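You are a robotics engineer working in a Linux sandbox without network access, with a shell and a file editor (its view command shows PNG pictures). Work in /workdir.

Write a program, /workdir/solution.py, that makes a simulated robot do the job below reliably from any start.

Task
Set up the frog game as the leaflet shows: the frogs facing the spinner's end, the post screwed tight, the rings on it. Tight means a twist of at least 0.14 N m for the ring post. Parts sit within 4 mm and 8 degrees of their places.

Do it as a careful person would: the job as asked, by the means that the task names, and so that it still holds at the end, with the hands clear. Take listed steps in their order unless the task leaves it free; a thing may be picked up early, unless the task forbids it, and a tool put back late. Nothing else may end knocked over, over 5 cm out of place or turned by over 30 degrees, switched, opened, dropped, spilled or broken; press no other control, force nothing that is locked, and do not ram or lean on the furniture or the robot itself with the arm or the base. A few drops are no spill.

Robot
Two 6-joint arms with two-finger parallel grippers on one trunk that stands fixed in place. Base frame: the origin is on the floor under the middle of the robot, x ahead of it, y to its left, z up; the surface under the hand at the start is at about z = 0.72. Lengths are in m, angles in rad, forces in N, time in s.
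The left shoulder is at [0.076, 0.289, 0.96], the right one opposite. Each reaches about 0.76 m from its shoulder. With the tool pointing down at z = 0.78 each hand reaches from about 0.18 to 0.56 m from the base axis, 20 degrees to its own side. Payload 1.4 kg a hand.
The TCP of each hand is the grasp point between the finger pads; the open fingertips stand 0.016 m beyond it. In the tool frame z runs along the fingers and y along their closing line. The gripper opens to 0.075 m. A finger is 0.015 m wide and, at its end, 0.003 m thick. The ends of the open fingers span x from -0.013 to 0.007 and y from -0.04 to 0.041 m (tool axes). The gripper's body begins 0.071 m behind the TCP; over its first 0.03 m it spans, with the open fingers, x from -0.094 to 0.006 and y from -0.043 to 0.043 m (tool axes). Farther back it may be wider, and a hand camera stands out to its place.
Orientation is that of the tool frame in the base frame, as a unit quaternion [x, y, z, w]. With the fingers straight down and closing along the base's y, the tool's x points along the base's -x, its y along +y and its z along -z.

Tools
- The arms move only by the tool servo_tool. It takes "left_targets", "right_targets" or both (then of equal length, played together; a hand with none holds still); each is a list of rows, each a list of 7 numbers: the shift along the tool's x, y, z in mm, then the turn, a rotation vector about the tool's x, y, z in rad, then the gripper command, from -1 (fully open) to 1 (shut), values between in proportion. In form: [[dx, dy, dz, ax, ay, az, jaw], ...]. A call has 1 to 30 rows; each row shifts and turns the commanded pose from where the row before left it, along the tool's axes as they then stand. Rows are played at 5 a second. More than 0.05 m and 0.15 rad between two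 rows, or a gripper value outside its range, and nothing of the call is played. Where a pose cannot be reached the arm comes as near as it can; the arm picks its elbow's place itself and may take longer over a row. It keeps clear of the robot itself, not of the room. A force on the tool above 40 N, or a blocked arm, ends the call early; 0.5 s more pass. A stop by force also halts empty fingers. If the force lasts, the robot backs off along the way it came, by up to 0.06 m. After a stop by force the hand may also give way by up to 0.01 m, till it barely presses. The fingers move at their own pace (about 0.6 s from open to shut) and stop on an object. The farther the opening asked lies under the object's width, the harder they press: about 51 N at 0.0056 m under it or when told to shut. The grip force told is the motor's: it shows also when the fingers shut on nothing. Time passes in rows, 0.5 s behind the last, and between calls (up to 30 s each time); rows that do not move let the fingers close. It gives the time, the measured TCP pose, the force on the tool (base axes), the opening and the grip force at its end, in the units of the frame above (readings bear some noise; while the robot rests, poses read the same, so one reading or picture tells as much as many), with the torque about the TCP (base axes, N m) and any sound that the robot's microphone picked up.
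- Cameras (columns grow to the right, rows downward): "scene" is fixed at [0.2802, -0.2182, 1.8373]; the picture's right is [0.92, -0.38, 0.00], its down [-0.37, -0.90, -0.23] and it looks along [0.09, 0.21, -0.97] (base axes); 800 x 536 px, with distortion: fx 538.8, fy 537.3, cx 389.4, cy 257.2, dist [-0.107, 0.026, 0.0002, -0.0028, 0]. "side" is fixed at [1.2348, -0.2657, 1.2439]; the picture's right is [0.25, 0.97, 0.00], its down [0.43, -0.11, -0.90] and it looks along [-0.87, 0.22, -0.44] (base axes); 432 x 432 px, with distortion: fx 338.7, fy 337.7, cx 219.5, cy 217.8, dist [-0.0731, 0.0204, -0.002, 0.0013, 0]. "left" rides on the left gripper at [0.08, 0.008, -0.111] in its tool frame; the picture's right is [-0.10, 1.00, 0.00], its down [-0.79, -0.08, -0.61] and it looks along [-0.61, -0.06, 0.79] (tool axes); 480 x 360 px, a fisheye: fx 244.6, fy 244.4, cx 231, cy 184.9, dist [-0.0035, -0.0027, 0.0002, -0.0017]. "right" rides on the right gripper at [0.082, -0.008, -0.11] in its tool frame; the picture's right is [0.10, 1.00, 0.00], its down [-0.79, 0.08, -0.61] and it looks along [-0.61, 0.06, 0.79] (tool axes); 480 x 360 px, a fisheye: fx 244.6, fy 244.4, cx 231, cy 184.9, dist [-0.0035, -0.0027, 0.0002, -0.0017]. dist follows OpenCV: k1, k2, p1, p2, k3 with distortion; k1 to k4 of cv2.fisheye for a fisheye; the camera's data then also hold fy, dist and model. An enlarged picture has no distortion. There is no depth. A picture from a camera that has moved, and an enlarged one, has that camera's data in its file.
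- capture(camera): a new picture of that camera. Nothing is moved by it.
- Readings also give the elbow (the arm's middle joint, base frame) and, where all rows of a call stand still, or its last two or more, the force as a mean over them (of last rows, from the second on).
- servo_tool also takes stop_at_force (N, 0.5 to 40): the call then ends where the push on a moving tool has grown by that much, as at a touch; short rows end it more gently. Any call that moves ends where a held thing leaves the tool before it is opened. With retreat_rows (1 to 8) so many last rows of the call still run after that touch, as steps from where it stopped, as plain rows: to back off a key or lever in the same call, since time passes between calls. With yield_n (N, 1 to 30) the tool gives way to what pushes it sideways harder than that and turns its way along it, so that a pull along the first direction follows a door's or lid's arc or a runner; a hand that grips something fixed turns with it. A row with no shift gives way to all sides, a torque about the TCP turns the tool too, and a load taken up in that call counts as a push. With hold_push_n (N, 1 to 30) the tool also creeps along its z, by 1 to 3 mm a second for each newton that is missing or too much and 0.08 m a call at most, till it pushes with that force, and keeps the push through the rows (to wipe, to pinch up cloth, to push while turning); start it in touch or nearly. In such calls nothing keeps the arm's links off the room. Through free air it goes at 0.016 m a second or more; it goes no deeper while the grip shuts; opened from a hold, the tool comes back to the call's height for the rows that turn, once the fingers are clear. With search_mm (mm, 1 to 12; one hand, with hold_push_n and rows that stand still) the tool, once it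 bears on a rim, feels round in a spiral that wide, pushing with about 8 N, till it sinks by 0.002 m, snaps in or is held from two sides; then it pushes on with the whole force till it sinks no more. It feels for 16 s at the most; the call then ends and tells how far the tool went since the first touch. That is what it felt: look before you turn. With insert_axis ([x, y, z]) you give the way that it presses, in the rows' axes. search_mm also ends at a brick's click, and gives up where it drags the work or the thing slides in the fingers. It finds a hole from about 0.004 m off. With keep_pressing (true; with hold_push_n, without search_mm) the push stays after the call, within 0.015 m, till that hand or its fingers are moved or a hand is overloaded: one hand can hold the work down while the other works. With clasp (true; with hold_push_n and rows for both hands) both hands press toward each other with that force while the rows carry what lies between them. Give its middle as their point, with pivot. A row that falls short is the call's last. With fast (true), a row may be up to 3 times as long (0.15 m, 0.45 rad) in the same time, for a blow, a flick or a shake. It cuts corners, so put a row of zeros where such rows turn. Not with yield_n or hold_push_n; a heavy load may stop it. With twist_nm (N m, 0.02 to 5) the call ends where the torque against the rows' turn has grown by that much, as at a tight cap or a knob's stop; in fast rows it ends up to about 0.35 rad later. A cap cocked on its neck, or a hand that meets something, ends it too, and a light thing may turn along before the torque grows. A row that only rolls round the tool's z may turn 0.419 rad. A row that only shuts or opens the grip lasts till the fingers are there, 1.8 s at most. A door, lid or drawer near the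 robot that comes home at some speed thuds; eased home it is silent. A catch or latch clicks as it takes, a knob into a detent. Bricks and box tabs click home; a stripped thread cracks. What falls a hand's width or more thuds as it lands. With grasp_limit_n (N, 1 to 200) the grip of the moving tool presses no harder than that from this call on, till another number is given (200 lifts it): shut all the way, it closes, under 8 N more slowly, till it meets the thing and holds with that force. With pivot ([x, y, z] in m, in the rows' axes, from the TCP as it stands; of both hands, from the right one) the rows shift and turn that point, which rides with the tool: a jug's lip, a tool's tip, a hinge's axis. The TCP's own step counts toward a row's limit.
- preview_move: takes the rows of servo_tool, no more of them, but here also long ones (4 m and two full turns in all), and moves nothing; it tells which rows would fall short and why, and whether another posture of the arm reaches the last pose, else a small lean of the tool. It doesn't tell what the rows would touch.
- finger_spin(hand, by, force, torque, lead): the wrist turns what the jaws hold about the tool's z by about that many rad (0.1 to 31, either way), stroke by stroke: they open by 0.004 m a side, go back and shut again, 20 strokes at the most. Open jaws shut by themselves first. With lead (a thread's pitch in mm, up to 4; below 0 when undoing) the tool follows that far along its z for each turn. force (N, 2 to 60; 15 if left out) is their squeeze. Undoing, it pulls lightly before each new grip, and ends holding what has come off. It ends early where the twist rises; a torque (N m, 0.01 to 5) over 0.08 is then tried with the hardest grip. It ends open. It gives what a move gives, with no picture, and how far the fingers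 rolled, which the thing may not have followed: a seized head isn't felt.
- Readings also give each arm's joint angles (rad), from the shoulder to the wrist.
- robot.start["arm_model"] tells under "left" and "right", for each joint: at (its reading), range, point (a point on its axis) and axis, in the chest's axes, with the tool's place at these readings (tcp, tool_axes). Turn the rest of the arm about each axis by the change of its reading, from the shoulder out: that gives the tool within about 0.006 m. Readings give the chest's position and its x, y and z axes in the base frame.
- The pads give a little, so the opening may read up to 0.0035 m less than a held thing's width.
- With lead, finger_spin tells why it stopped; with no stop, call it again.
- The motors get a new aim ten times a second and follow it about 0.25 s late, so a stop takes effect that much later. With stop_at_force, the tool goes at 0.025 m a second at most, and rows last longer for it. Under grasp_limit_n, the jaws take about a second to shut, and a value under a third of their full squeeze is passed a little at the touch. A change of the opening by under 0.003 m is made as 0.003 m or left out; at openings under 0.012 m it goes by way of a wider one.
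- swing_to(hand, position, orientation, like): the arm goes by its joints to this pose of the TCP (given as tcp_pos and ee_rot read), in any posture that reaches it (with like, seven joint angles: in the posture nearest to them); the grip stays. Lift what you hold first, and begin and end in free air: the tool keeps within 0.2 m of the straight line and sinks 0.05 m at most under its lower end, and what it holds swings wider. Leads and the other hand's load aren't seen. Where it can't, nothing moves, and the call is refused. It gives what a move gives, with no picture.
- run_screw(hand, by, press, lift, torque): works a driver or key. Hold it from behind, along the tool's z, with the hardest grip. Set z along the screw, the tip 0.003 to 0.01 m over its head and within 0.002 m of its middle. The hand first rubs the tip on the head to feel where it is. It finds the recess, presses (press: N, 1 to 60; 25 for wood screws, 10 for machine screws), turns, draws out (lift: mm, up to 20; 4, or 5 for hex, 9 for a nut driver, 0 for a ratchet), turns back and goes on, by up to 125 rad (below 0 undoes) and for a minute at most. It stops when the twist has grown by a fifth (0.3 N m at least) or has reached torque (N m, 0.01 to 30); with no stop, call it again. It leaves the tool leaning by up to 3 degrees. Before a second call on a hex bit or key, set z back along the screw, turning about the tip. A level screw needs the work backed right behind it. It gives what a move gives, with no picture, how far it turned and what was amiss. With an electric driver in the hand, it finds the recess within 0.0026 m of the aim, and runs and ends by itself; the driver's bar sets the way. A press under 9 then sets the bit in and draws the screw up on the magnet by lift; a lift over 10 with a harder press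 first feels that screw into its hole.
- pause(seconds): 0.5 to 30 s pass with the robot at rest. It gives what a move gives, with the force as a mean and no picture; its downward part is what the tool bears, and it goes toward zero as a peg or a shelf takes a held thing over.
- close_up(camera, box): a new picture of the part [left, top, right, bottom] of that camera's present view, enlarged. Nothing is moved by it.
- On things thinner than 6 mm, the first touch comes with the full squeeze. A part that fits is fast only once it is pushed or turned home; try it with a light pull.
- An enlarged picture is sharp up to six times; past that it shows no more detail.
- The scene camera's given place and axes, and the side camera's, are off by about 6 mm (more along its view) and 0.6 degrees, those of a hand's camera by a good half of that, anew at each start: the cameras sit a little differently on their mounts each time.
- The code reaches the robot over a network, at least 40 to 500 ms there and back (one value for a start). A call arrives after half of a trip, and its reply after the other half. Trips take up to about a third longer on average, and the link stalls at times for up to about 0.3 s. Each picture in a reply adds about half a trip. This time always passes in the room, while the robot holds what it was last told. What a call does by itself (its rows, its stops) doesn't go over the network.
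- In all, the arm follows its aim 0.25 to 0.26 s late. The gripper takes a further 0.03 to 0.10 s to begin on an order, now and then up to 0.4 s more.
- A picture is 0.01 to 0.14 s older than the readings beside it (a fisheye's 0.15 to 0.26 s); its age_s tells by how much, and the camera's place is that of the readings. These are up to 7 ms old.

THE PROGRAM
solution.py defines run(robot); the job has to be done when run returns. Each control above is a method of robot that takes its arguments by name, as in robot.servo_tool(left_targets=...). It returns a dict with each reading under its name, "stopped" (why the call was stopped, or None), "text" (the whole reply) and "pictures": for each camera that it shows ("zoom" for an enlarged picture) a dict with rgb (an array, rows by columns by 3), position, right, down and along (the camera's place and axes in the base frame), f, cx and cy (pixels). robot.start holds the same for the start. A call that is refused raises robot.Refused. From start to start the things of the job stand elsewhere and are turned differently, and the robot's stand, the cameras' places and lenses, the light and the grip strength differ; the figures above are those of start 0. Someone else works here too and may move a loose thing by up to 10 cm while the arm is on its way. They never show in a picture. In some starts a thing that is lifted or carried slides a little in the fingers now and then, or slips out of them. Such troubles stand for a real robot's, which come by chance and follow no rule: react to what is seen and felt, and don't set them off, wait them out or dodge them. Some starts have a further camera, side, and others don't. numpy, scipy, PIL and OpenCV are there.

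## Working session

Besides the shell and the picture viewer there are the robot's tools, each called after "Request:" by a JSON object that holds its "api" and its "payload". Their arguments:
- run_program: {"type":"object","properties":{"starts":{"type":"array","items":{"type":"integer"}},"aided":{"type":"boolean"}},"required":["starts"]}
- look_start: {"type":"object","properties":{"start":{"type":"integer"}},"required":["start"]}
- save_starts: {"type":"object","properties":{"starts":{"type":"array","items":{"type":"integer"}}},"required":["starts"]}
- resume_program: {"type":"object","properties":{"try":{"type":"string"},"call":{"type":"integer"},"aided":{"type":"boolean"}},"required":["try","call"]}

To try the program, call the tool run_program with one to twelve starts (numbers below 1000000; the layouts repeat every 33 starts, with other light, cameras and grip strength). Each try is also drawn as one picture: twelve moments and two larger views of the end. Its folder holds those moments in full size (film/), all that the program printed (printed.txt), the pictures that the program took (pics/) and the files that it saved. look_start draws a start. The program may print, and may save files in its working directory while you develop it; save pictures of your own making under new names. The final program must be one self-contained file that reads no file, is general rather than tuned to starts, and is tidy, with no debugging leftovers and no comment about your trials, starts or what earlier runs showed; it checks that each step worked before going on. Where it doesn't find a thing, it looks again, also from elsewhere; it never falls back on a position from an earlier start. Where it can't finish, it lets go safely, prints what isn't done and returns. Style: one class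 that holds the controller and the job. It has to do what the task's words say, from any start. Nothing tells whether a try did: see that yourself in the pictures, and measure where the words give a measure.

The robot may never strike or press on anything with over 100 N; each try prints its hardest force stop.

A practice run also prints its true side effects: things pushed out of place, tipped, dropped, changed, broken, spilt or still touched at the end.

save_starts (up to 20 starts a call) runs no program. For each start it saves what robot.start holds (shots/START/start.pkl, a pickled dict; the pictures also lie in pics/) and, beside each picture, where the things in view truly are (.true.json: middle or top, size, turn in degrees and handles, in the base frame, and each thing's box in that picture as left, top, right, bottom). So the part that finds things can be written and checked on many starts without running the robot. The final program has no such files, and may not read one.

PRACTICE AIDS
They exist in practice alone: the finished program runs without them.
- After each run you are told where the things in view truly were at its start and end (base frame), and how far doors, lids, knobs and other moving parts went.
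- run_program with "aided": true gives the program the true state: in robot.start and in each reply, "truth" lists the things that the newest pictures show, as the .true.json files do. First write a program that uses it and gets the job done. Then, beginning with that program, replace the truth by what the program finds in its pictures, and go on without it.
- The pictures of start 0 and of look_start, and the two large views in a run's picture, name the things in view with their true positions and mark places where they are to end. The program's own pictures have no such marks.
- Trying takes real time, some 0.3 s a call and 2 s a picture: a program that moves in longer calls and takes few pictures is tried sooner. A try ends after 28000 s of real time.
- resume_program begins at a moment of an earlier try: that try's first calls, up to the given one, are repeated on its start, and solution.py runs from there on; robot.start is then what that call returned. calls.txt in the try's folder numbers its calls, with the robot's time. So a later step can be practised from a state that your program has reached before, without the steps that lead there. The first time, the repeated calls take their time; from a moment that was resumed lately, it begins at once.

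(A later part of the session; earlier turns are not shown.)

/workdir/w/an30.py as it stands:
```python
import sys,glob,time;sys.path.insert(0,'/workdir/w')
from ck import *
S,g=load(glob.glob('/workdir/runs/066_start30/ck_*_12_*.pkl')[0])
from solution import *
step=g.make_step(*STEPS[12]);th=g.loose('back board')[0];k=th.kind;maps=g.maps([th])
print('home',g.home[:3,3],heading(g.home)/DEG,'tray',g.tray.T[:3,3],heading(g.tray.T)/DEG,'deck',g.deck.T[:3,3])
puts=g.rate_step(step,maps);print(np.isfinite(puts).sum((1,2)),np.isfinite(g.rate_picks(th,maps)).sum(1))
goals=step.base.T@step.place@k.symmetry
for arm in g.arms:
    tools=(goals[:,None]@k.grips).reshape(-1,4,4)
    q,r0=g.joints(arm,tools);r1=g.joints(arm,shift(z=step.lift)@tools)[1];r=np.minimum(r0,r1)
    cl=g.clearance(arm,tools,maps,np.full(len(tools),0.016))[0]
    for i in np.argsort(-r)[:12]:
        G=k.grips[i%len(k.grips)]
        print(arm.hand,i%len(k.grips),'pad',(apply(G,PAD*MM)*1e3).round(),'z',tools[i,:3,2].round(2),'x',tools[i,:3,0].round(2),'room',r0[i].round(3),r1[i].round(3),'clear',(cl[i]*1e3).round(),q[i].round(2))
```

```bash
cd /workdir && cat src/i_job.py src/d_arm.py
```

```text
    # ------------------------------------------------------------ the job

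    def make_step(self, name, base, place):
        """A step of the leaflet. The hand needs room at each pose of its sweep, and lift over that."""
        kind = self.kinds[name]
        depth = {**ENTRIES, **LOWERINGS}[name][0] * MM
        firm = kind.costs < ROUGH
        step = Record(kind=kind, base={'tray': self.tray, 'deck': self.deck}[base], place=place, seat=place, part=None,
                      depth=depth, lift=depth + 0.012, grips=np.flatnonzero(firm), sweep=[np.eye(4)], tries=0)
        if name == 'post':
            step.grips = np.flatnonzero(firm & (kind.grips[:, 2, 2] < -0.999) & (kind.grips[:, 2, 3] > 0.05))
            step.sweep, step.twists = [spin(-Z * angle) for angle in np.linspace(-0.1, STROKE, 4)], []
        if name == 'ring':
            step.place, step.depth = at(*STUD + Z * 47), 27 * MM
        if name == 'spinner':
            step.depth = 10 * MM
        return step

    def holder(self):
        return next((arm for arm in self.arms if arm.held), None)

    def loose(self, name):
        return [thing for thing in self.things if thing.kind.name == name and not thing.placed]

    def pick_up(self, plan):
        self.note('plan ' + plan.thing.kind.name, hand=plan.arm.hand, cost=plan.cost, rest=plan.rest is not None,
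                  tilt=np.degrees(np.arccos(-(plan.thing.T @ plan.thing.kind.grips[plan.grip])[2, 2])), rough=plan.thing.kind.costs[plan.grip] >= ROUGH)
        if self.grasp(plan.arm, plan.thing, plan.grip):
            self.intend(plan.arm, plan.turn, plan.rest)
            self.lift(plan.arm)

    def take(self, step):
        """Picks up the part for a step that is easiest to get."""
        loose = self.loose(step.kind.name)
        if step.part and step.part.lost:
            self.find_again(step.part)
        elif all(thing.lost for thing in loose):
            self.find_again(loose[0])
        loose = [step.part] if step.part and not step.part.lost else [thing for thing in loose if not thing.lost]
        if not loose:
            raise RuntimeError(f'no {step.kind.name} was found')
        plan = min((self.plan(thing, step) for thing in loose), key=lambda plan: plan.cost)
        if not np.isfinite(plan.cost):
            raise RuntimeError(f'no way was found to take the {step.kind.name} to its place')
        step.part = plan.thing
        self.pick_up(plan)

    def plan_rescue(self):
        """A plan to fetch a loose part that the game would shield once it stands; None if there is no such part."""
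        game = [relief(self.kinds[name].model, self.tray.T @ (DECK @ place if base == 'deck' else place))
                for name, base, place in STEPS]
        for name in SMALL_PARTS[1:]:
            for thing in (thing for thing in self.loose(name) if not thing.lost):
                now, later = [self.rate_picks(thing, self.maps([thing], more)).min() for more in ((), game)]
                if later > now + 4:
                    plan = self.plan(thing, self.make_step(*next(row for row in STEPS if row[0] == name)), game)
                    if np.isfinite(plan.cost):
                        return plan

    def clear_back(self):
        """Does what is next needed to fetch such parts; gives whether none is left."""
        arm = self.holder()
        unsought = [thing for thing in self.missing() if not thing.fallen]
        plan = None if arm or unsought else self.plan_rescue()
        if arm:
            self.set_down(arm, arm.rest)
        elif unsought:
            self.find_again(unsought[0])
        elif plan:
            self.pick_up(plan)
        return not (arm or unsought or plan)

    def place_tray(self):
        """Drags the tray once, if the boards could not be put in well as it stands; gives whether it stands well."""
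        if self.tray.lost:
            self.find_again(self.tray)
        pull = self.plan_drag()
        if pull:
            self.note('pull', hand=pull.arm.hand, point=pull.point / MM, way=pull.way / MM, cost=pull.cost)
        if pull and self.grasp(pull.arm, self.tray, pull.grip):
            self.drag(pull.arm, pull.point, pull.way)
            self.find_again(self.tray)
            self.note('dragged', moved=gap(self.home, self.tray.T) / ([MM] * 3 + [DEG] * 3))
        return pull is None

    def put(self, arm, step):
        """One try at putting the held part in its place; gives whether it was then seen there."""
        thing, name = arm.held, step.kind.name
        step.tries += 1
        arm.failures += 1 if step.kind.face.any() or name == 'deck' else 2
        if not (self.insert if name in ENTRIES else self.lower)(arm, step):
            return False
        if name == 'post':
            return self.screw_on(step)
        if name == 'ring':
            self.lower_ring(arm, step)
        self.let_go(arm, step.base.T @ step.seat)
        thing.placed = self.inspect(arm, thing, step)
        return thing.placed

    def advance(self, step):
        """Does what a step needs next; gives whether the step is then done."""
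        arm = self.holder()
        if step.base.lost:
            self.find_again(step.base)
        elif step.part and step.part.placed:
            if not step.part.lost:
                return self.screw_on(step)
            self.find_again(step.part)
        elif not arm:
            self.take(step)
        elif arm.rest is not None:
            self.set_down(arm, arm.rest)
        elif not arm.ready:
            self.hand_over(arm, step)
        else:
            self.take_over(arm)
            return self.put(arm, step)
        return False

    def recover(self):
        """Lets go of what is fast on the game, notes what has left a hand, and puts back what is not held well."""
        arm = self.holder()
        if arm and arm.held.placed:
            self.let_go(arm, arm.held.T)
        elif arm and arm.width < EMPTY:
            thing, arm.held, arm.bias = arm.held, None, arm.idle_bias
            T = self.tool(arm) @ arm.grip
            fell_back = np.linalg.norm((T - arm.source)[:2, 3]) < 0.015
            thing.T, thing.lost = arm.source if fell_back else resting(thing.kind, T), True
        elif arm and (arm.unsure or self.slipped(arm) or arm.failures > 7):
            arm.unsure = True
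            if arm.failures > 7:
                self.wear_out(arm, arm.held, arm.index)
            self.put_back(arm)

    def persist(self, action, *arguments):
        """Repeats an action till it reports that it is done, and gets over the troubles that come up."""
        troubles = []
        for _ in range(30):
            try:
                self.recover()
                if action(*arguments):
                    return
            except RuntimeError as trouble:
                troubles.append(str(trouble))
                self.note('TROUBLE ' + str(trouble))
                self.read(self.robot.pause(seconds=1))
                for arm in self.arms:
                    arm.failures += 3
                if len(troubles) > 8 or troubles.count(troubles[-1]) > 3:
                    raise
        raise RuntimeError('many tries have failed')

    def complete(self, row):
        if not self.deck.placed:
            self.persist(self.clear_back)
        self.persist(self.advance, self.make_step(*row))

    def prepare(self):
        self.survey()
        focus = self.missing()[0].T[:2, 3]
        self.search_scene(focus)
        for arm in self.arms:
            self.calibrate(arm)
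        self.search_by_hand(focus)
        self.mark_mat()

    def retire(self):
        """Frees the hands and takes them clear; gives whether they are."""
        if self.holder():
            self.put_back(self.holder())
        for arm in self.arms:
            self.park(arm)
        return True

    def run(self):
        left = list(STEPS)
        try:
            self.prepare()
            self.persist(self.place_tray)
            while left:
                self.complete(left[0])
                del left[0]
        except (RuntimeError, self.robot.Refused) as trouble:
            print(f'Stopped, as {trouble}. Not done:', ', '.join(name for name, _, _ in left))
        try:
            self.persist(self.retire)
        except (RuntimeError, self.robot.Refused) as trouble:
            print(f'The hands are not clear, as {trouble}.')


def run(robot):
    FrogGame(robot).run()
# ---------------------------------------------------------------- arms

HANDS = ('left', 'right')
SIDE = {'left': 1.0, 'right': -1.0}
DOWN = np.diag([-1.0, 1.0, -1.0])
SHOULDER_OUT, UPPER_ARM, FOREARM, WRIST_DROP = 0.02, 0.264, np.array([0.245, 0.06]), 0.074
WRIST_TO_TCP = np.array([0.044, 0.0, 0.1663])
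JOINT_LOW = np.array([-2.58, -1.535, 0.035, -1.535, -1.535, -2.059])
JOINT_HIGH = np.array([2.58, 2.059, 3.054, 1.535, 1.535, 2.059])
PLAY = np.array([4.8, 7.0, 4.5, 3.2, 3.5, 3.0]) * 1e-3     # how far a joint trails its command
BACKLASH = np.array([1.8, 0, 0, 0, 0, 0]) * 1e-3           # the part of that which its reading does not show
STIFFNESS = np.array([80.0, 80.0, 80.0, 10.0, 10.0, 10.0])  # N m per rad
SIGHTING = np.repeat((1.0 * MM, 0.25 * DEG), 3)             # how well a look at the tray tells the tool's pose
OPEN, EMPTY = 75 * MM, 2 * MM
FULL_SQUEEZE, SOFT_PINCH = 200, (6, 14)  # limits of the grip in N: none, and those for a board's edges, one by one


def arm_base(hand):
    return np.array([0.06, 0.3 * SIDE[hand], 0.96])


def trunk_shape():
    """The room round the robot's trunk and shoulders that a hand has to keep out of."""
    return shape([box((0, 170), (-460, 460), (0, 868), 'black', edges=False)]
                 + [rod((60, y, 0), (60, y, 1020), 68, 'black') for y in (-300, 300)])


def joints_read(reply, hand):
    """The six joint angles of a reply, counted the same way round for both arms."""
    q, s = reply[hand + '_joint angles'], SIDE[hand]
    return np.array([-s * q[0], q[1], q[3], q[4], s * (q[5] - np.pi / 2), s * q[6]])


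def arm_chain(hand, q):
    """The tool's pose for joint angles q, and a point on each joint's axis with that axis."""
    R = turn(Z * q[0])
    across = R[:, 1]
    shoulder = arm_base(hand) + SHOULDER_OUT * R[:, 0]
    elbow = shoulder + R @ turn(Y * q[1]) @ (Z * UPPER_ARM)
    bend = elbow + R @ turn(Y * (q[1] + q[2] - np.pi / 2)) @ [FOREARM[0], 0, FOREARM[1]]
    R = R @ turn(Y * (q[1] + q[2] + q[3] - np.pi))
    wrist = bend - WRIST_DROP * R[:, 2]
    rolled = R @ turn(X * q[4]) @ turn(Z * q[5])
    axes = rolled @ DOWN
    return (pose(wrist + axes @ WRIST_TO_TCP, axes), np.array([arm_base(hand), shoulder, elbow, bend, wrist, wrist]),
            np.array([Z, across, across, across, R[:, 0], rolled[:, 2]]))


def arm_joints(hand, T, offsets=np.zeros(6)):
    """Joint readings for tool poses (one or a stack), and the room left before a limit: about rad, below 0 if none."""
    wrist = T[..., :3, 3] - T[..., :3, :3] @ WRIST_TO_TCP - arm_base(hand)
    swing = np.arctan2(wrist[..., 1], wrist[..., 0])
    c, s = np.cos(swing)[..., None], np.sin(swing)[..., None]
    R = T[..., :3, :3] @ DOWN
    row0, row1, row2 = c * R[..., 0, :] + s * R[..., 1, :], c * R[..., 1, :] - s * R[..., 0, :], R[..., 2, :]
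    pitch = np.arctan2(row0[..., 2], row2[..., 2])
    lean, roll = -np.arcsin(np.clip(row1[..., 2], -1, 1)), np.arctan2(row1[..., 0], row1[..., 1])
    out = np.hypot(wrist[..., 0], wrist[..., 1]) - SHOULDER_OUT + WRIST_DROP * np.sin(pitch)
    up = wrist[..., 2] + WRIST_DROP * np.cos(pitch)
    span, fore = np.hypot(out, up), np.linalg.norm(FOREARM)
    fold = np.arccos(np.clip((span ** 2 - UPPER_ARM ** 2 - fore ** 2) / (2 * UPPER_ARM * fore), -1, 1))
    lift = np.arctan2(out, up) - np.arctan2(fore * np.sin(fold), UPPER_ARM + fore * np.cos(fold))
    elbow = fold + np.arctan2(FOREARM[1], FOREARM[0])
    q = np.stack([swing, lift, elbow, pitch + np.pi - lift - elbow, lean, roll], -1)
    room = np.minimum(np.minimum(q - JOINT_LOW, JOINT_HIGH - q) - np.abs(offsets), 2).min(-1)
    bent = np.minimum((UPPER_ARM + fore - span) * 12, (fold - offsets[2] - 0.2) * 0.4)
    return q - offsets, np.minimum(room, bent)


def arm_slopes(hand, q, point):
    """How a point that rides on the tool shifts, and how the tool turns, with each joint (base axes)."""
    _, places, axes = arm_chain(hand, q)
    return np.r_[np.cross(axes, point - places).T, axes.T]


def error_slopes(hand, q):
    """How the tool's pose changes, in units of SIGHTING, with the joints' offsets and the base's shift and tilt."""
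    point = arm_chain(hand, q)[0][:3, 3]
    tilts = np.r_[np.cross([X, Y], point - arm_base(hand)).T, np.eye(3, 2)]
    return np.c_[arm_slopes(hand, q, point), np.eye(6, 3), tilts] / SIGHTING[:, None]


def pose_read(reply, hand):
    return pose(reply[hand + '_tcp_pos'], Rotation.from_quat(reply[hand + '_ee_rot']).as_matrix())


def row_length(A, B):
    """The way from A to B in longest rows."""
    step = gap(A, B)
    return max(np.linalg.norm(step[:3]) / 0.044, np.linalg.norm(step[3:]) / 0.135)


def paced(total):
    """Where rows end along a way of total length: a soft start, at most 1 a row and a very soft end."""
    for count in itertools.count(2):
        k = np.arange(count)
        steps = np.minimum(np.minimum(1, 0.6 * (k + 1)), 0.06 * 3.0 ** k[::-1])
        if steps.sum() >= total:
            return np.cumsum(steps) * total / steps.sum()
```

```bash
cd /workdir && cat src/f_control.py; cat w/ck.py; cat dev/p3.py; cat dev/hooks.py
```

```text
class FrogGame:
    """The controller and the job."""

    def __init__(self, robot):
        self.robot = robot
        self.kinds = make_kinds()
        self.lenses = robot.start['pictures']
        self.scene = camera_told(self.lenses['scene'])
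        self.arms = [self.make_arm(hand) for hand in HANDS]
        self.things, self.in_vain = [], []
        self.reply = self.tray = self.deck = self.home = self.mat = None
        self.plate = relief(trunk_shape(), np.eye(4))
        self.guard = height_maps([relief(trunk_shape(), shift(x=-2 * MM, z=10 * MM))], 0.0)
        self.read(robot.start)
        for arm in self.arms:
            self.resync(arm)

    # ------------------------------------------------------------ the arms

    def make_arm(self, hand):
        """The state of an arm. Its joints are commanded to their aim plus bias (sag), slack (friction) and load."""
        mount = inverse(pose_read(self.robot.start, hand)) @ camera_told(self.lenses[hand])
        return Record(hand=hand, body=hand_points(hand), mount=mount, mount_support=0.0, offsets=np.zeros(6),
                      base=np.eye(4), bias=np.zeros(6), slack=np.zeros(6), load=np.zeros(6), opening=OPEN, held=None,
                      parked=False, failures=0)

    def read(self, reply):
        self.reply = reply
        for arm in self.arms:
            if arm.hand + '_tcp_pos' in reply:
                arm.q = ((joints_read(reply, arm.hand) + arm_joints(arm.hand, pose_read(reply, arm.hand))[0]) / 2
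                         - BACKLASH * np.clip((arm.slack + arm.load) / PLAY, -1, 1))
                arm.width, arm.twist = reply[arm.hand + '_gripper_width'], reply[arm.hand + '_moment'][2]
        return reply

    def resync(self, arm):
        """Takes the arm's command to stand where the arm is."""
        arm.aim, arm.slack, arm.load, arm.push = arm.q, np.zeros(6), np.zeros(6), np.zeros(6)
        arm.command = arm_chain(arm.hand, arm.q + arm.bias)[0]

    def tool(self, arm, q=None):
        """The true pose of the tool, as far as the arm is calibrated."""
        return arm.base @ arm_chain(arm.hand, (arm.q if q is None else q) + arm.offsets)[0]

    def joints(self, arm, T):
        return arm_joints(arm.hand, inverse(arm.base) @ T, arm.offsets)

    def rows(self, arm, aims, loads, openings):
        """Rows that take the joints through aims, leading by their friction and by the loads they are to bear."""
        rows = []
        for q, load, opening in zip(aims, loads, openings):
            arm.slack = np.clip(arm.slack + 10 * (q + load - arm.aim - arm.load), -PLAY, PLAY)
            command = arm_chain(arm.hand, q + arm.bias + arm.slack + load)[0]
            start, count = arm.command, max(1, int(np.ceil(row_length(arm.command, command) / 1.1)))
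            for k in range(count):
                step = gap(arm.command, blend(start, command, (k + 1) / count))
                arm.command = nudge(arm.command, step)
                rows.append([float(v) for v in (*step[:3] / MM, *step[3:], np.clip(1 - 2 * opening / OPEN, -1, 1))])
            arm.aim, arm.load, arm.opening = q, load, opening
        return rows

    def play(self, arm, aims, loads=None, openings=None):
        loads = np.zeros((len(aims), 6)) if loads is None else loads
        openings = np.broadcast_to(arm.opening if openings is None else openings, len(aims))
        self.send(arm, self.rows(arm, aims, loads, openings))

    def send(self, arm, rows, **how):
        arm.parked = False
        for first in range(0, len(rows), 30):
            reply = self.read(self.robot.servo_tool(**{arm.hand + '_targets': rows[first:first + 30]}, **how))
            if reply['stopped'] or 'out of reach' in reply['text']:
                outward = unit((self.tool(arm)[:3, 3] - arm_base(arm.hand)) * (1, 1, 0))
                self.anchor(arm, 0.03 * outward * ("robot's body" in reply['text']))
                raise RuntimeError(f"the {arm.hand} arm was stopped: {reply['stopped'] or 'out of reach'}")
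        if self.slipped(arm):
            raise RuntimeError(f'the {arm.held.kind.name} has slipped')

    def anchor(self, arm, step):
        """Commands an arm outright to where it is, or to a step from there, so that its command is known again."""
        self.resync(arm)
        goal = pose(step) @ arm.command
        with contextlib.suppress(self.robot.Refused):
            self.read(self.robot.swing_to(hand=arm.hand, position=goal[:3, 3].tolist(),
                                          orientation=Rotation.from_matrix(goal[:3, :3]).as_quat().tolist(),
                                          like=list(self.reply[arm.hand + '_joint angles'])))
            arm.aim, arm.command = arm.q, goal

    def slipped(self, arm):
        return arm.held is not None and arm.opening == 0 and arm.width < arm.least_width

    def learn(self, arm):
        """After a move through free air: puts what the joints missed down to their load, unless it is too much."""
        off = (self.tool(arm) - self.tool(arm, arm.aim))[:3, 3]
        if off[2] > 0.015 or np.linalg.norm(off) > 0.028:
            self.anchor(arm, np.maximum(0.025 * unit(off), (-1, -1, 0.01)))
            raise RuntimeError(f'the {arm.hand} hand has met something')
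        miss = arm.aim - arm.q
        bias = np.clip(arm.bias + miss - 0.7 * np.clip(miss, -0.005, 0.005), -0.06, 0.06)
        arm.slack = np.clip(arm.slack + miss - (bias - arm.bias), -PLAY, PLAY)
        arm.aim, arm.bias = arm.q, bias

    def follow(self, arm, path, speed=1.0, opening=None, free=True):
        """Moves along a path of joint angles from the present aim on; speed is in longest rows, for all or each."""
        path = np.array([arm.aim, *path])
        tools = [arm_chain(arm.hand, q)[0] for q in path]
        way = np.cumsum(np.r_[0, np.array([row_length(a, b) + 1e-9 for a, b in zip(tools, tools[1:])]) / speed])
        ends = paced(way[-1])
        self.play(arm, np.array([np.interp(ends, way, column) for column in path.T]).T, openings=opening)
        if free:
            self.learn(arm)

    def line(self, arm, *goals):
        """The joint path along straight lines through tool poses."""
        tools, start = [], self.tool(arm, arm.aim)
        for goal in goals:
            count = int(3 * row_length(start, goal)) + 1
            tools += [pose(start[:3, 3] + (goal - start)[:3, 3] * share, blend(start, goal, share)[:3, :3])
                      for share in np.arange(1, count + 1) / count]
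            start = goal
        path, room = self.joints(arm, np.array(tools))
        if room.min() < -0.04:
            raise RuntimeError(f'the {arm.hand} arm cannot reach along its way')
        return path

    def glide(self, arm, *goals, **how):
        self.follow(arm, self.line(arm, *goals), **how)

    def settle(self, arm, goal, within):
        """Brings the tool to a pose in free air, to within so many metres."""
        for _ in range(4):
            miss = gap(self.tool(arm), goal)
            if np.linalg.norm(miss[:3]) + 0.04 * np.linalg.norm(miss[3:]) < within:
                return
            self.glide(arm, goal, speed=0.5)

    def jaws(self, arm, opening, squeeze=FULL_SQUEEZE):
        arm.opening = opening
        self.send(arm, [[0.0] * 6 + [float(1 - 2 * opening / OPEN)]], grasp_limit_n=squeeze)

    def press(self, arm, *stages):
        """Takes the held part through stages: a pose, the wrench that it is to exert there, and a count of rows."""
        aims, loads = [], []
        start, back = self.tool(arm, arm.aim) @ arm.grip, inverse(arm.grip)
        for goal, push, count in stages:
            push = np.kron(np.eye(2), goal[:3, :3]) @ push
            for share in np.arange(1, count + 1) / count:
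                T = blend(start, goal, share)
                aims.append(self.joints(arm, T @ back)[0])
                slopes = arm_slopes(arm.hand, aims[-1] + arm.offsets, apply(inverse(arm.base), T[:3, 3]))
                loads.append(slopes.T @ (arm.push + share * (push - arm.push)) / STIFFNESS)
            start, arm.push = goal, push
        self.play(arm, aims, loads)

    def give(self, arm, tool, point):
        """How far a point that rides on the tool yields for each newton (base axes)."""
        slopes = arm_slopes(arm.hand, self.joints(arm, tool)[0] + arm.offsets, apply(inverse(arm.base), point))[:3]
        return slopes / STIFFNESS @ slopes.T

    def relax(self, arm, opening=None):
        """Takes all push off the arm where it stands, and then sets its jaws."""
        arm.aim, arm.slack, arm.load, arm.push = arm.q, np.zeros(6), np.zeros(6), np.zeros(6)
        self.play(arm, [arm.q] * 2, openings=[arm.opening, arm.opening if opening is None else opening])

    def maps(self, without=(), more=()):
        """Height maps of all that stands or last stood on the table, of the robot's own trunk and of more reliefs."""
        for thing in self.standing(without):
            if thing.relief is None or np.abs(gap(thing.relief[0], thing.T)).max() > 0.001:
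                thing.relief = thing.T, relief(thing.kind.model, thing.T)
        last_seen = [thing for thing in self.missing() if thing.relief]
        return height_maps([self.plate, *more] + [thing.relief[1] for thing in self.standing(without) + last_seen])

    def clearance(self, arm, tools, maps, openings=None, load=None):
        """The least room under the hand at each tool pose, for each berth; load are more points that ride along.

        The robot guards its trunk by its readings, so near the trunk the hand also needs room where it is read to be.
        """
        openings = np.broadcast_to(arm.opening if openings is None else openings, len(tools))
        points, margin = arm.body.points + arm.body.opening * openings[:, None, None], arm.body.margin
        if load is not None:
            points = np.concatenate([points, np.broadcast_to(load, (len(tools), *load.shape))], 1)
            margin = np.r_[margin, np.zeros(len(load))]
        placed = points @ tools[:, :3, :3].transpose(0, 2, 1) + tools[:, None, :3, 3]
        room = (headroom(maps, placed) - margin).min(-1)
        near = np.flatnonzero(((placed[..., 0] < 0.2) & (placed[..., 2] < 0.92)).any(1) & (room[0] > 0))
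        for k, q in zip(near, self.joints(arm, tools[near])[0]):
            as_read = apply(arm_chain(arm.hand, q)[0], points[k])
            room[:, k] = np.minimum(room[:, k], headroom(self.guard, as_read).min(-1))
        return room

    def travel(self, arm, goal, opening=None):
        """Takes the tool to a far pose: up out of the things, over them by the joints, and down."""
        maps = self.maps()
        load = apply(arm.grip, arm.held.kind.skin) if arm.held else None
        widest = max(arm.opening, opening or 0)

        def room_along(path):
            return self.clearance(arm, np.array([self.tool(arm, q) for q in path]), maps, widest, load)[2]

        def detours(q):
            """Free ways to stay at q, or to lift or unfold the arm from there."""
            low, high = np.minimum(JOINT_LOW + (0, 0.1, 0.45, 0, 0, 0), q), np.maximum(JOINT_HIGH - 0.1, q)
            ways = [np.linspace(q, np.clip(q + count * np.array(step), low, high), count + 1) for count in (2, 4, 8, 14)
                    for step in ((0, -0.035, 0, 0.035, 0, 0), (0, 0, -0.04, 0.04, 0, 0))]
            return [q[None]] + [way for way in ways for room in [room_along(way)] if room.min() >= min(room[0], 0.012)]

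        def ascents(T):
            """Ways from a tool pose straight up, just out of the things or higher, and then on by a detour."""
            path, room = self.joints(arm, np.array([shift(z=z) @ T for z in np.arange(0, 0.2, 0.008)]))
            top = np.argmax(np.r_[room[1:], -1] < min(room[0], 0.03))
            out = np.argmax(np.r_[room_along(path)[:top], 1] > 0.015)
            return [np.r_[path[:end], way] for end in {out, (2 * out + top) // 3, (out + 2 * top) // 3, top}
                    for way in detours(path[end])]

        best, path = -np.inf, None
        pairs = itertools.product(ascents(self.tool(arm, arm.aim)), ascents(goal))
        for up, down in sorted(pairs, key=lambda pair: sum(map(len, pair))):
            steps = np.arange(int(np.abs(down[-1] - up[-1]).max() / 0.04) + 4)
            over = np.linspace(up[-1], down[-1], len(steps))
            spare = (room_along(over) - np.minimum(0.012 + 0.012 * np.minimum(steps, steps[::-1]), 0.03)).min()
            if spare > best:
                best, path = spare, np.r_[up, over, down[::-1]]
            if spare >= 0:
                break
        if best < 0: self.note('tight way', spare=best / MM)
        self.follow(arm, path, np.interp(room_along(path), (0.005, 0.03), (0.4, 1.0)), opening)

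    def park(self, arm):
        if not arm.parked:
            side = SIDE[arm.hand]
            self.travel(arm, pose((0.15, 0.53 * side, 1.02), turn(Z * side * 1.2) @ turn(-Y * 0.3) @ DOWN))
            arm.parked = True

    def other(self, arm):
        return self.arms[arm is self.arms[0]]

    def take_over(self, arm):
        """Makes way for an arm."""
        self.park(self.other(arm))

"""load a checkpoint offline"""
import sys,os,pickle,glob
import numpy as np
def load(f,mod='solution'):
    sys.path.insert(0,'/workdir')
    cwd=os.getcwd();os.makedirs('/tmp/ck',exist_ok=True);os.chdir('/tmp/ck')
    S=__import__(mod);os.chdir(cwd)
    g=S.FrogGame.__new__(S.FrogGame);g.kinds=S.make_kinds()
    u=S._U(open(f,'rb'));u.kinds=g.kinds;n,tag,st=u.load();vars(g).update(st);g.plate=S.relief(S.trunk_shape(),np.eye(4))
    g.guard=S.height_maps([S.relief(S.trunk_shape(),S.shift(x=-0.002,z=0.010))],0.0)
    for t in g.things:t.relief=None;t.wear={h:np.zeros(len(t.kind.grips)) for h in S.HANDS}
    if abs(g.tray.T[2,3]-S.TABLE)<0.001:
        for t in g.things:
            if t.placed:t.T=S.shift(z=0.002)@t.T
        for a in g.arms:a.base=S.shift(z=0.002)@a.base
    g.note=lambda *a,**k:None
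    return S,g
STOP=19
def run(robot):
    g,tag=begin(robot)
    try:
        if tag is None:g.prepare();tag=-1;checkpoint(g,-1)
        if tag==-1:g.persist(g.place_tray);tag=0;checkpoint(g,0)
        for k in range(tag,STOP):
            g.complete(STEPS[k]);checkpoint(g,k+1)
        print('DONE')
    except Exception as e:
        print('FAILED',e);trace(_tb.format_exc())
    finally:_pickle.dump(LOG,open('log.pkl','wb'))
    try:
        g.persist(g.retire)
        g.note('end',g.overview())
    except Exception as e:trace(_tb.format_exc())
import pickle as _pickle, time as _time
np.set_printoptions(precision=2,suppress=True,linewidth=170)
LOG=[]
class Spy:
    def __init__(s,robot): s.r=robot; s.start=robot.start; s.Refused=robot.Refused; s.n=0; s.game=None; s.clock=robot.start.get('clock',0)
    def __getattr__(s,name):
        f=getattr(s.r,name)
        def g(**kw):
            r=f(**kw); s.n+=1;
            if r.get('stopped') or 'ound' in r.get('text',''):trace(f'[{s.n}] REPLY',r.get('stopped'),[l for l in r['text'].split(chr(10)) if 'ound' in l][:2])
            s.clock=r.get('clock',s.clock)
            LOG.append(dict(n=s.n,call=name,kw=kw,reply={k:v for k,v in r.items() if k!='pictures'},
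                 arms={a.hand:{k:getattr(a,k,None) for k in('aim','bias','slack','command','offsets','base','mount')} for a in s.game.arms} if s.game else None))
            return r
        return g
def _draw(view,model,T,screens=(),s=1.5,img=None,col=None):
    im=cv2.resize(view.rgb[...,::-1],None,fx=s,fy=s,interpolation=cv2.INTER_CUBIC) if img is None else img
    e=seen_edges(view,model,T,screens)
    for uv,n,k in zip(e.uv,e.normal,e.kind):
        q=(uv+0.5)*s-0.5;t=n[::-1]*[1,-1]*0.8
        cv2.line(im,tuple(np.round((q-t)*16).astype(int)),tuple(np.round((q+t)*16).astype(int)),col or ((255,0,255) if k else (255,255,0)),1,cv2.LINE_AA,4)
    return im
_trace=open('trace.txt','w')
def trace(*a):
    print(*a,file=_trace,flush=True)
def _note(self,tag,view=None,model=None,fit=None,screens=(),**more):
    n=self.robot.n
    text=' '.join(f'{k}={np.round(v,2) if isinstance(v,(float,np.ndarray)) else v}' for k,v in more.items())
    if fit is not None:text=f'sup={fit.support:.2f} n={fit.count} sh={fit.share:.2f} '+text
    trace(f"[{n} {self.reply['clock']:.0f}s] {tag} {text}")
    if view is not None and fit is None:
        cv2.imwrite(f'v{n:04d}.jpg',view.rgb[...,::-1])
        _pickle.dump(dict(rgb=view.rgb,f=view.f,centre=view.centre,camera=view.camera,T=None,things=[(t.kind.name,t.T) for t in self.things if not t.lost],
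            arms={a.hand:(self.tool(a),a.width) for a in self.arms}),open(f'v{n:04d}.pkl','wb'))
    elif view is not None:
        view.drawn=_draw(view,model,fit.T,screens,img=getattr(view,'drawn',None))
        cv2.imwrite(f'v{n:04d}.jpg',view.drawn)
        _pickle.dump(dict(rgb=view.rgb,f=view.f,centre=view.centre,camera=view.camera,T=fit.T,things=[(t.kind.name,t.T) for t in self.things if not t.lost],
            arms={a.hand:(self.tool(a),a.width) for a in self.arms}),open(f'v{n:04d}.pkl','wb'))
FrogGame.note=_note
import glob as _glob, io as _io, os as _os, traceback as _tb
class _P(_pickle.Pickler):
    def persistent_id(s,o):
        return s.ids.get(id(o))
class _U(_pickle.Unpickler):
    def persistent_load(s,k): return s.kinds[k]
def checkpoint(g,tag):
    st={k:v for k,v in vars(g).items() if k not in('robot','kinds')};st['reply']={k:v for k,v in g.reply.items() if k!='pictures'}
    with open(f"ck_{g.robot.n:04d}_{tag}_{g.robot.clock:.2f}.pkl",'wb') as f:
        p=_P(f);p.ids={id(k):n for n,k in g.kinds.items()};p.dump((g.robot.n,tag,st))
    _pickle.dump(LOG,open('log.pkl','wb'));trace(f'== checkpoint {tag} call {g.robot.n} cpu {_time.process_time():.0f}')
def begin(robot):
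    spy=Spy(robot);clock=robot.start.get('clock',0)
    if clock>0:
        s=_os.getcwd().split('_start')[-1].split('_')[0]
        f=min(sorted(_glob.glob(f'/workdir/runs/*_start{s}/ck_*.pkl'))[::-1],key=lambda f:abs(float(f[:-4].split('_')[-1])-clock))
        assert abs(float(f[:-4].split('_')[-1])-clock)<4.0,(f,clock)
        g=FrogGame.__new__(FrogGame);g.robot=spy;g.kinds=make_kinds()
        u=_U(open(f,'rb'));u.kinds=g.kinds;spy.n,tag,st=u.load();vars(g).update(st);spy.game=g;trace('resumed',f);g.plate=relief(trunk_shape(),np.eye(4));g.guard=height_maps([relief(trunk_shape(),shift(x=-2*MM,z=10*MM))],0.0)
        for a in g.arms:a.failures=0
        for a in g.arms:a.push=getattr(a,'push',np.zeros(6))
        for t in g.things:t.first=getattr(t,"first",t.T);t.relief=None;t.fallen=getattr(t,'fallen',False);t.lost=getattr(t,'lost',False);t.wear={h:np.zeros(len(t.kind.grips)) for h in HANDS}
        for t in g.things:
            if not hasattr(t,'rack'):t.rack=None if t.placed else {'divider':'rack','side board':'rack','back board':'rack','rack':'rack','leg':'leg rack','leg rack':'leg rack','deck':'stand','stand':'stand'}.get(t.kind.name)
        if abs(g.tray.T[2,3]-TABLE)<0.001:
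            for t in g.things:
                if t.placed:t.T=shift(z=0.002)@t.T
            for a in g.arms:a.base=shift(z=0.002)@a.base
        return g,tag
    g=FrogGame(spy);spy.game=g
    return g,None
_mv=make_view
def make_view(picture,camera=None):
    v=_mv(picture,camera_told(picture) if camera is None else camera);v.rgb=np.ascontiguousarray(picture['rgb'],np.uint8);return v
```

```bash
cd /workdir && OMP_NUM_THREADS=1 python3 w/an28.py; OMP_NUM_THREADS=1 python3 w/an30.py; nproc
```

```text
tray [0.49 0.03 0.72] -96
deck [0.55 0.33 0.75] -93
stand [0.55 0.33 0.75] -93
rack [ 0.54 -0.26  0.72] -4
divider [ 0.49 -0.01  0.73] -6
divider [0.5  0.06 0.73] -6
side board [ 0.54 -0.26  0.73] -4
side board [ 0.53 -0.3   0.73] -4
back board [ 0.53 -0.34  0.73] -4
leg rack [0.38 0.27 0.72] -98
leg [ 0.4  -0.07  0.73] -96
leg [0.42 0.14 0.73] -96
leg [ 0.57 -0.09  0.73] -96
leg [0.59 0.12 0.73] -96
post [ 0.73 -0.21  0.73] -160
large frog [ 0.35 -0.19  0.72] 91
small frog [ 0.32 -0.1   0.72] 88
small frog [ 0.4  -0.36  0.72] -11
spinner [ 0.77 -0.34  0.73] 137
ring [ 0.55 -0.4   0.72] -5
ring [ 0.49 -0.39  0.72] 0
ring [ 0.66 -0.39  0.72] -5
ring [ 0.36 -0.27  0.72] 2
post [ 0.76 -0.2   0.73] z axis [ 0.93  0.34 -0.13] x axis [-0.12 -0.04 -0.99] picks [0 0]
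   right 40 cost 0.0 tilt 84.0 z [ 0.49  0.86 -0.1 ] room -0.259 -0.116 clear -79.0 bare -40.0 [-0.06  1.95  0.24 -0.38  1.1   1.68]
   right 66 cost 0.0 tilt 84.0 z [ 0.93 -0.35 -0.1 ] room 0.124 0.194 clear -40.0 bare -40.0 [ 0.22  1.74  0.75 -0.78 -0.57 -1.55]
   right 65 cost 0.0 tilt 84.0 z [ 0.93 -0.35 -0.1 ] room -0.397 -0.247 clear -47.0 bare -47.0 [ 0.34  1.96  0.24 -0.48 -0.69  1.57]
   right 132 cost 0.0 tilt 94.0 z [0.52 0.85 0.06] room -0.211 -0.081 clear -86.0 bare -55.0 [-0.07  2.04  0.24 -0.84  1.09  1.16]
   right 1506 cost 0.0 tilt 94.0 z [ 0.95 -0.32  0.06] room 0.165 0.236 clear -62.0 bare -55.0 [ 0.21  1.77  0.85 -1.11 -0.53 -1.24]
   right 228 cost 5.0 tilt 94.0 z [0.52 0.85 0.06] room -0.203 -0.081 clear -58.0 bare -56.0 [-0.07  2.04  0.24 -0.84  1.09  1.16]
spinner [ 0.77 -0.34  0.73] z axis [0. 0. 1.] x axis [-0.74  0.68  0.  ] picks [0 0]
   right 9 cost 0.0 tilt 90.0 z [ 0.68  0.74 -0.  ] room -0.479 -0.348 clear -103.0 bare -103.0 [-0.29  1.92  0.24 -0.57  1.12  0.  ]
   right 63 cost 0.0 tilt 90.0 z [0.68 0.74 0.  ] room -1.086 -1.086 clear -103.0 bare -100.0 [-0.29  2.06  0.24 -0.71  1.12  3.14]
   right 10 cost 0.0 tilt 100.0 z [0.67 0.73 0.17] room -0.791 -0.622 clear -123.0 bare -123.0 [-0.3   2.01  0.24 -1.05  1.1  -0.35]
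   right 62 cost 0.0 tilt 100.0 z [0.67 0.73 0.17] room -1.351 -1.137 clear -130.0 bare -130.0 [-0.28  2.13  0.24 -1.16  1.08  2.81]
   right 11 cost 0.0 tilt 110.0 z [0.64 0.69 0.34] room -1.202 -1.007 clear -140.0 bare -140.0 [-0.3   2.08  0.24 -1.43  1.02 -0.62]
   right 12 cost 0.0 tilt 120.0 z [0.59 0.64 0.5 ] room -1.607 -1.395 clear -152.0 bare -152.0 [-0.29  2.12  0.24 -1.69  0.89 -0.79]
without boards
post [ 0.76 -0.2   0.73] z axis [ 0.93  0.34 -0.13] x axis [-0.12 -0.04 -0.99] picks [0 0]
   right 40 cost 0.0 tilt 84.0 z [ 0.49  0.86 -0.1 ] room -0.259 -0.116 clear -40.0 bare -40.0 [-0.06  1.95  0.24 -0.38  1.1   1.68]
   right 66 cost 0.0 tilt 84.0 z [ 0.93 -0.35 -0.1 ] room 0.124 0.194 clear -40.0 bare -40.0 [ 0.22  1.74  0.75 -0.78 -0.57 -1.55]
   right 65 cost 0.0 tilt 84.0 z [ 0.93 -0.35 -0.1 ] room -0.397 -0.247 clear -47.0 bare -47.0 [ 0.34  1.96  0.24 -0.48 -0.69  1.57]
   right 132 cost 0.0 tilt 94.0 z [0.52 0.85 0.06] room -0.211 -0.081 clear -58.0 bare -55.0 [-0.07  2.04  0.24 -0.84  1.09  1.16]
   right 1506 cost 0.0 tilt 94.0 z [ 0.95 -0.32  0.06] room 0.165 0.236 clear -62.0 bare -55.0 [ 0.21  1.77  0.85 -1.11 -0.53 -1.24]
   right 228 cost 5.0 tilt 94.0 z [0.52 0.85 0.06] room -0.203 -0.081 clear -58.0 bare -56.0 [-0.07  2.04  0.24 -0.84  1.09  1.16]
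spinner [ 0.77 -0.34  0.73] z axis [0. 0. 1.] x axis [-0.74  0.68  0.  ] picks [0 0]
   right 9 cost 0.0 tilt 90.0 z [ 0.68  0.74 -0.  ] room -0.479 -0.348 clear -103.0 bare -103.0 [-0.29  1.92  0.24 -0.57  1.12  0.  ]
   right 63 cost 0.0 tilt 90.0 z [0.68 0.74 0.  ] room -1.086 -1.086 clear -103.0 bare -100.0 [-0.29  2.06  0.24 -0.71  1.12  3.14]
   right 10 cost 0.0 tilt 100.0 z [0.67 0.73 0.17] room -0.791 -0.622 clear -123.0 bare -123.0 [-0.3   2.01  0.24 -1.05  1.1  -0.35]
   right 62 cost 0.0 tilt 100.0 z [0.67 0.73 0.17] room -1.351 -1.137 clear -130.0 bare -130.0 [-0.28  2.13  0.24 -1.16  1.08  2.81]
   right 11 cost 0.0 tilt 110.0 z [0.64 0.69 0.34] room -1.202 -1.007 clear -140.0 bare -140.0 [-0.3   2.08  0.24 -1.43  1.02 -0.62]
   right 12 cost 0.0 tilt 120.0 z [0.59 0.64 0.5 ] room -1.607 -1.395 clear -152.0 bare -152.0 [-0.29  2.12  0.24 -1.69  0.89 -0.79]
ring [ 0.75 -0.1   0.72] z axis [0. 0. 1.] x axis [ 0.99 -0.12  0.  ] picks [0 0]
   right 203 cost 0.0 tilt 50.0 z [ 0.71  0.3  -0.64] room -0.082 -0.082 clear -25.0 bare 1.0 [0.29 1.65 0.24 0.38 0.1  0.12]
   right 179 cost 0.0 tilt 50.0 z [ 0.76  0.11 -0.64] room -0.082 -0.082 clear -25.0 bare 1.0 [ 0.33  1.64  0.24  0.39 -0.13 -0.08]
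   right 227 cost 0.0 tilt 50.0 z [ 0.6   0.47 -0.64] room -0.171 -0.159 clear 1.0 bare 1.0 [0.24 1.64 0.24 0.42 0.33 0.33]
   right 202 cost 0.0 tilt 47.0 z [ 0.67  0.29 -0.68] room -0.178 -0.171 clear -17.0 bare 1.0 [0.29 1.63 0.24 0.45 0.1  0.12]
   right 178 cost 0.0 tilt 47.0 z [ 0.72  0.1  -0.68] room -0.195 -0.187 clear -17.0 bare 1.0 [ 0.33  1.63  0.24  0.45 -0.12 -0.09]
   right 155 cost 0.0 tilt 50.0 z [ 0.76 -0.09 -0.64] room -0.222 -0.211 clear -25.0 bare 1.0 [ 0.38  1.64  0.24  0.45 -0.36 -0.29]
home [0.57 0.15 0.72] -90.25707302526055 tray [0.53 0.14 0.72] -87.81132392335385 deck [0.53 0.14 0.81]
[0 0] [ 0 34]
left 107 pad [-10.   0. 102.] z [ 0.04 -0.96 -0.28] x [-0.01  0.28 -0.96] room -0.088 -0.186 clear 74.0 [-0.    1.34  0.23  1.44 -1.27 -1.45]
left 26 pad [ 10.   0. 102.] z [ 0.04 -0.96 -0.28] x [-0.01  0.28 -0.96] room -0.088 -0.186 clear 74.0 [-0.    1.34  0.23  1.44 -1.27 -1.45]
left 12 pad [ 10.   0. 102.] z [ 0.03 -0.91 -0.41] x [-0.02  0.41 -0.91] room -0.085 -0.197 clear 71.0 [-0.06  1.3   0.23  1.38 -1.12 -1.33]
left 120 pad [-10.   0. 102.] z [ 0.03 -0.91 -0.41] x [-0.02  0.41 -0.91] room -0.085 -0.197 clear 71.0 [-0.06  1.3   0.23  1.38 -1.12 -1.33]
left 25 pad [ 10.   0. 102.] z [ 0.03 -0.91 -0.41] x [-0.02  0.41 -0.91] room -0.139 -0.25 clear 74.0 [-0.03  1.3   0.23  1.46 -1.13 -1.42]
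left 106 pad [-10.   0. 102.] z [ 0.03 -0.91 -0.41] x [-0.02  0.41 -0.91] room -0.139 -0.25 clear 74.0 [-0.03  1.3   0.23  1.46 -1.13 -1.42]
left 146 pad [-40.   0.  97.] z [ 0.03 -0.85 -0.53] x [-0.02  0.53 -0.85] room -0.142 -0.261 clear 68.0 [-0.15  1.28  0.23  1.33 -0.97 -1.23]
left 38 pad [40.  0. 97.] z [ 0.03 -0.85 -0.53] x [-0.02  0.53 -0.85] room -0.142 -0.261 clear 68.0 [-0.15  1.28  0.23  1.33 -0.97 -1.23]
left 119 pad [-10.   0. 102.] z [ 0.03 -0.85 -0.53] x [-0.02  0.53 -0.85] room -0.179 -0.303 clear 73.0 [-0.09  1.27  0.23  1.42 -0.98 -1.32]
left 11 pad [ 10.   0. 102.] z [ 0.03 -0.85 -0.53] x [-0.02  0.53 -0.85] room -0.179 -0.303 clear 73.0 [-0.09  1.27  0.23  1.42 -0.98 -1.32]
left 180 pad [-73.   0.  72.] z [ 0.02 -0.5  -0.87] x [ 0.03 -0.87  0.5 ] room -0.223 -0.325 clear 44.0 [ 0.06  1.33  0.23  1.58 -0.5   1.55]
left 75 pad [73.  0. 72.] z [ 0.02 -0.5  -0.87] x [ 0.03 -0.87  0.5 ] room -0.223 -0.325 clear 44.0 [ 0.06  1.33  0.23  1.58 -0.5   1.55]
right 179 pad [-73.   0.  72.] z [-0.04  0.96 -0.28] x [ 0.01 -0.28 -0.96] room -0.028 -0.081 clear 43.0 [0.37 1.38 0.37 0.49 1.14 0.65]
right 93 pad [73.  0. 72.] z [-0.04  0.96 -0.28] x [ 0.01 -0.28 -0.96] room -0.028 -0.081 clear 43.0 [0.37 1.38 0.37 0.49 1.14 0.65]
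right 74 pad [62.  0. 88.] z [-0.04  0.96 -0.28] x [ 0.01 -0.28 -0.96] room -0.081 -0.109 clear 60.0 [0.39 1.42 0.24 0.56 1.12 0.62]
right 158 pad [-62.   0.  88.] z [-0.04  0.96 -0.28] x [ 0.01 -0.28 -0.96] room -0.081 -0.109 clear 60.0 [0.39 1.42 0.24 0.56 1.12 0.62]
right 52 pad [40.  0. 97.] z [-0.04  0.96 -0.28] x [ 0.01 -0.28 -0.96] room -0.117 -0.191 clear 69.0 [0.42 1.41 0.24 0.53 1.1  0.57]
right 134 pad [-40.   0.  97.] z [-0.04  0.96 -0.28] x [ 0.01 -0.28 -0.96] room -0.117 -0.191 clear 69.0 [0.42 1.41 0.24 0.53 1.1  0.57]
right 92 pad [73.  0. 72.] z [-0.03  0.91 -0.41] x [ 0.02 -0.41 -0.91] room -0.221 -0.3 clear 44.0 [0.39 1.39 0.24 0.81 1.03 0.82]
right 178 pad [-73.   0.  72.] z [-0.03  0.91 -0.41] x [ 0.02 -0.41 -0.91] room -0.221 -0.3 clear 44.0 [0.39 1.39 0.24 0.81 1.03 0.82]
right 26 pad [ 10.   0. 102.] z [-0.04  0.96 -0.28] x [ 0.01 -0.28 -0.96] room -0.232 -0.306 clear 74.0 [0.47 1.4  0.24 0.48 1.06 0.52]
right 107 pad [-10.   0. 102.] z [-0.04  0.96 -0.28] x [ 0.01 -0.28 -0.96] room -0.232 -0.306 clear 74.0 [0.47 1.4  0.24 0.48 1.06 0.52]
right 157 pad [-62.   0.  88.] z [-0.03  0.91 -0.41] x [ 0.02 -0.41 -0.91] room -0.284 -0.374 clear 60.0 [0.41 1.36 0.24 0.81 1.02 0.79]
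right 73 pad [62.  0. 88.] z [-0.03  0.91 -0.41] x [ 0.02 -0.41 -0.91] room -0.284 -0.374 clear 60.0 [0.41 1.36 0.24 0.81 1.02 0.79]
2
```

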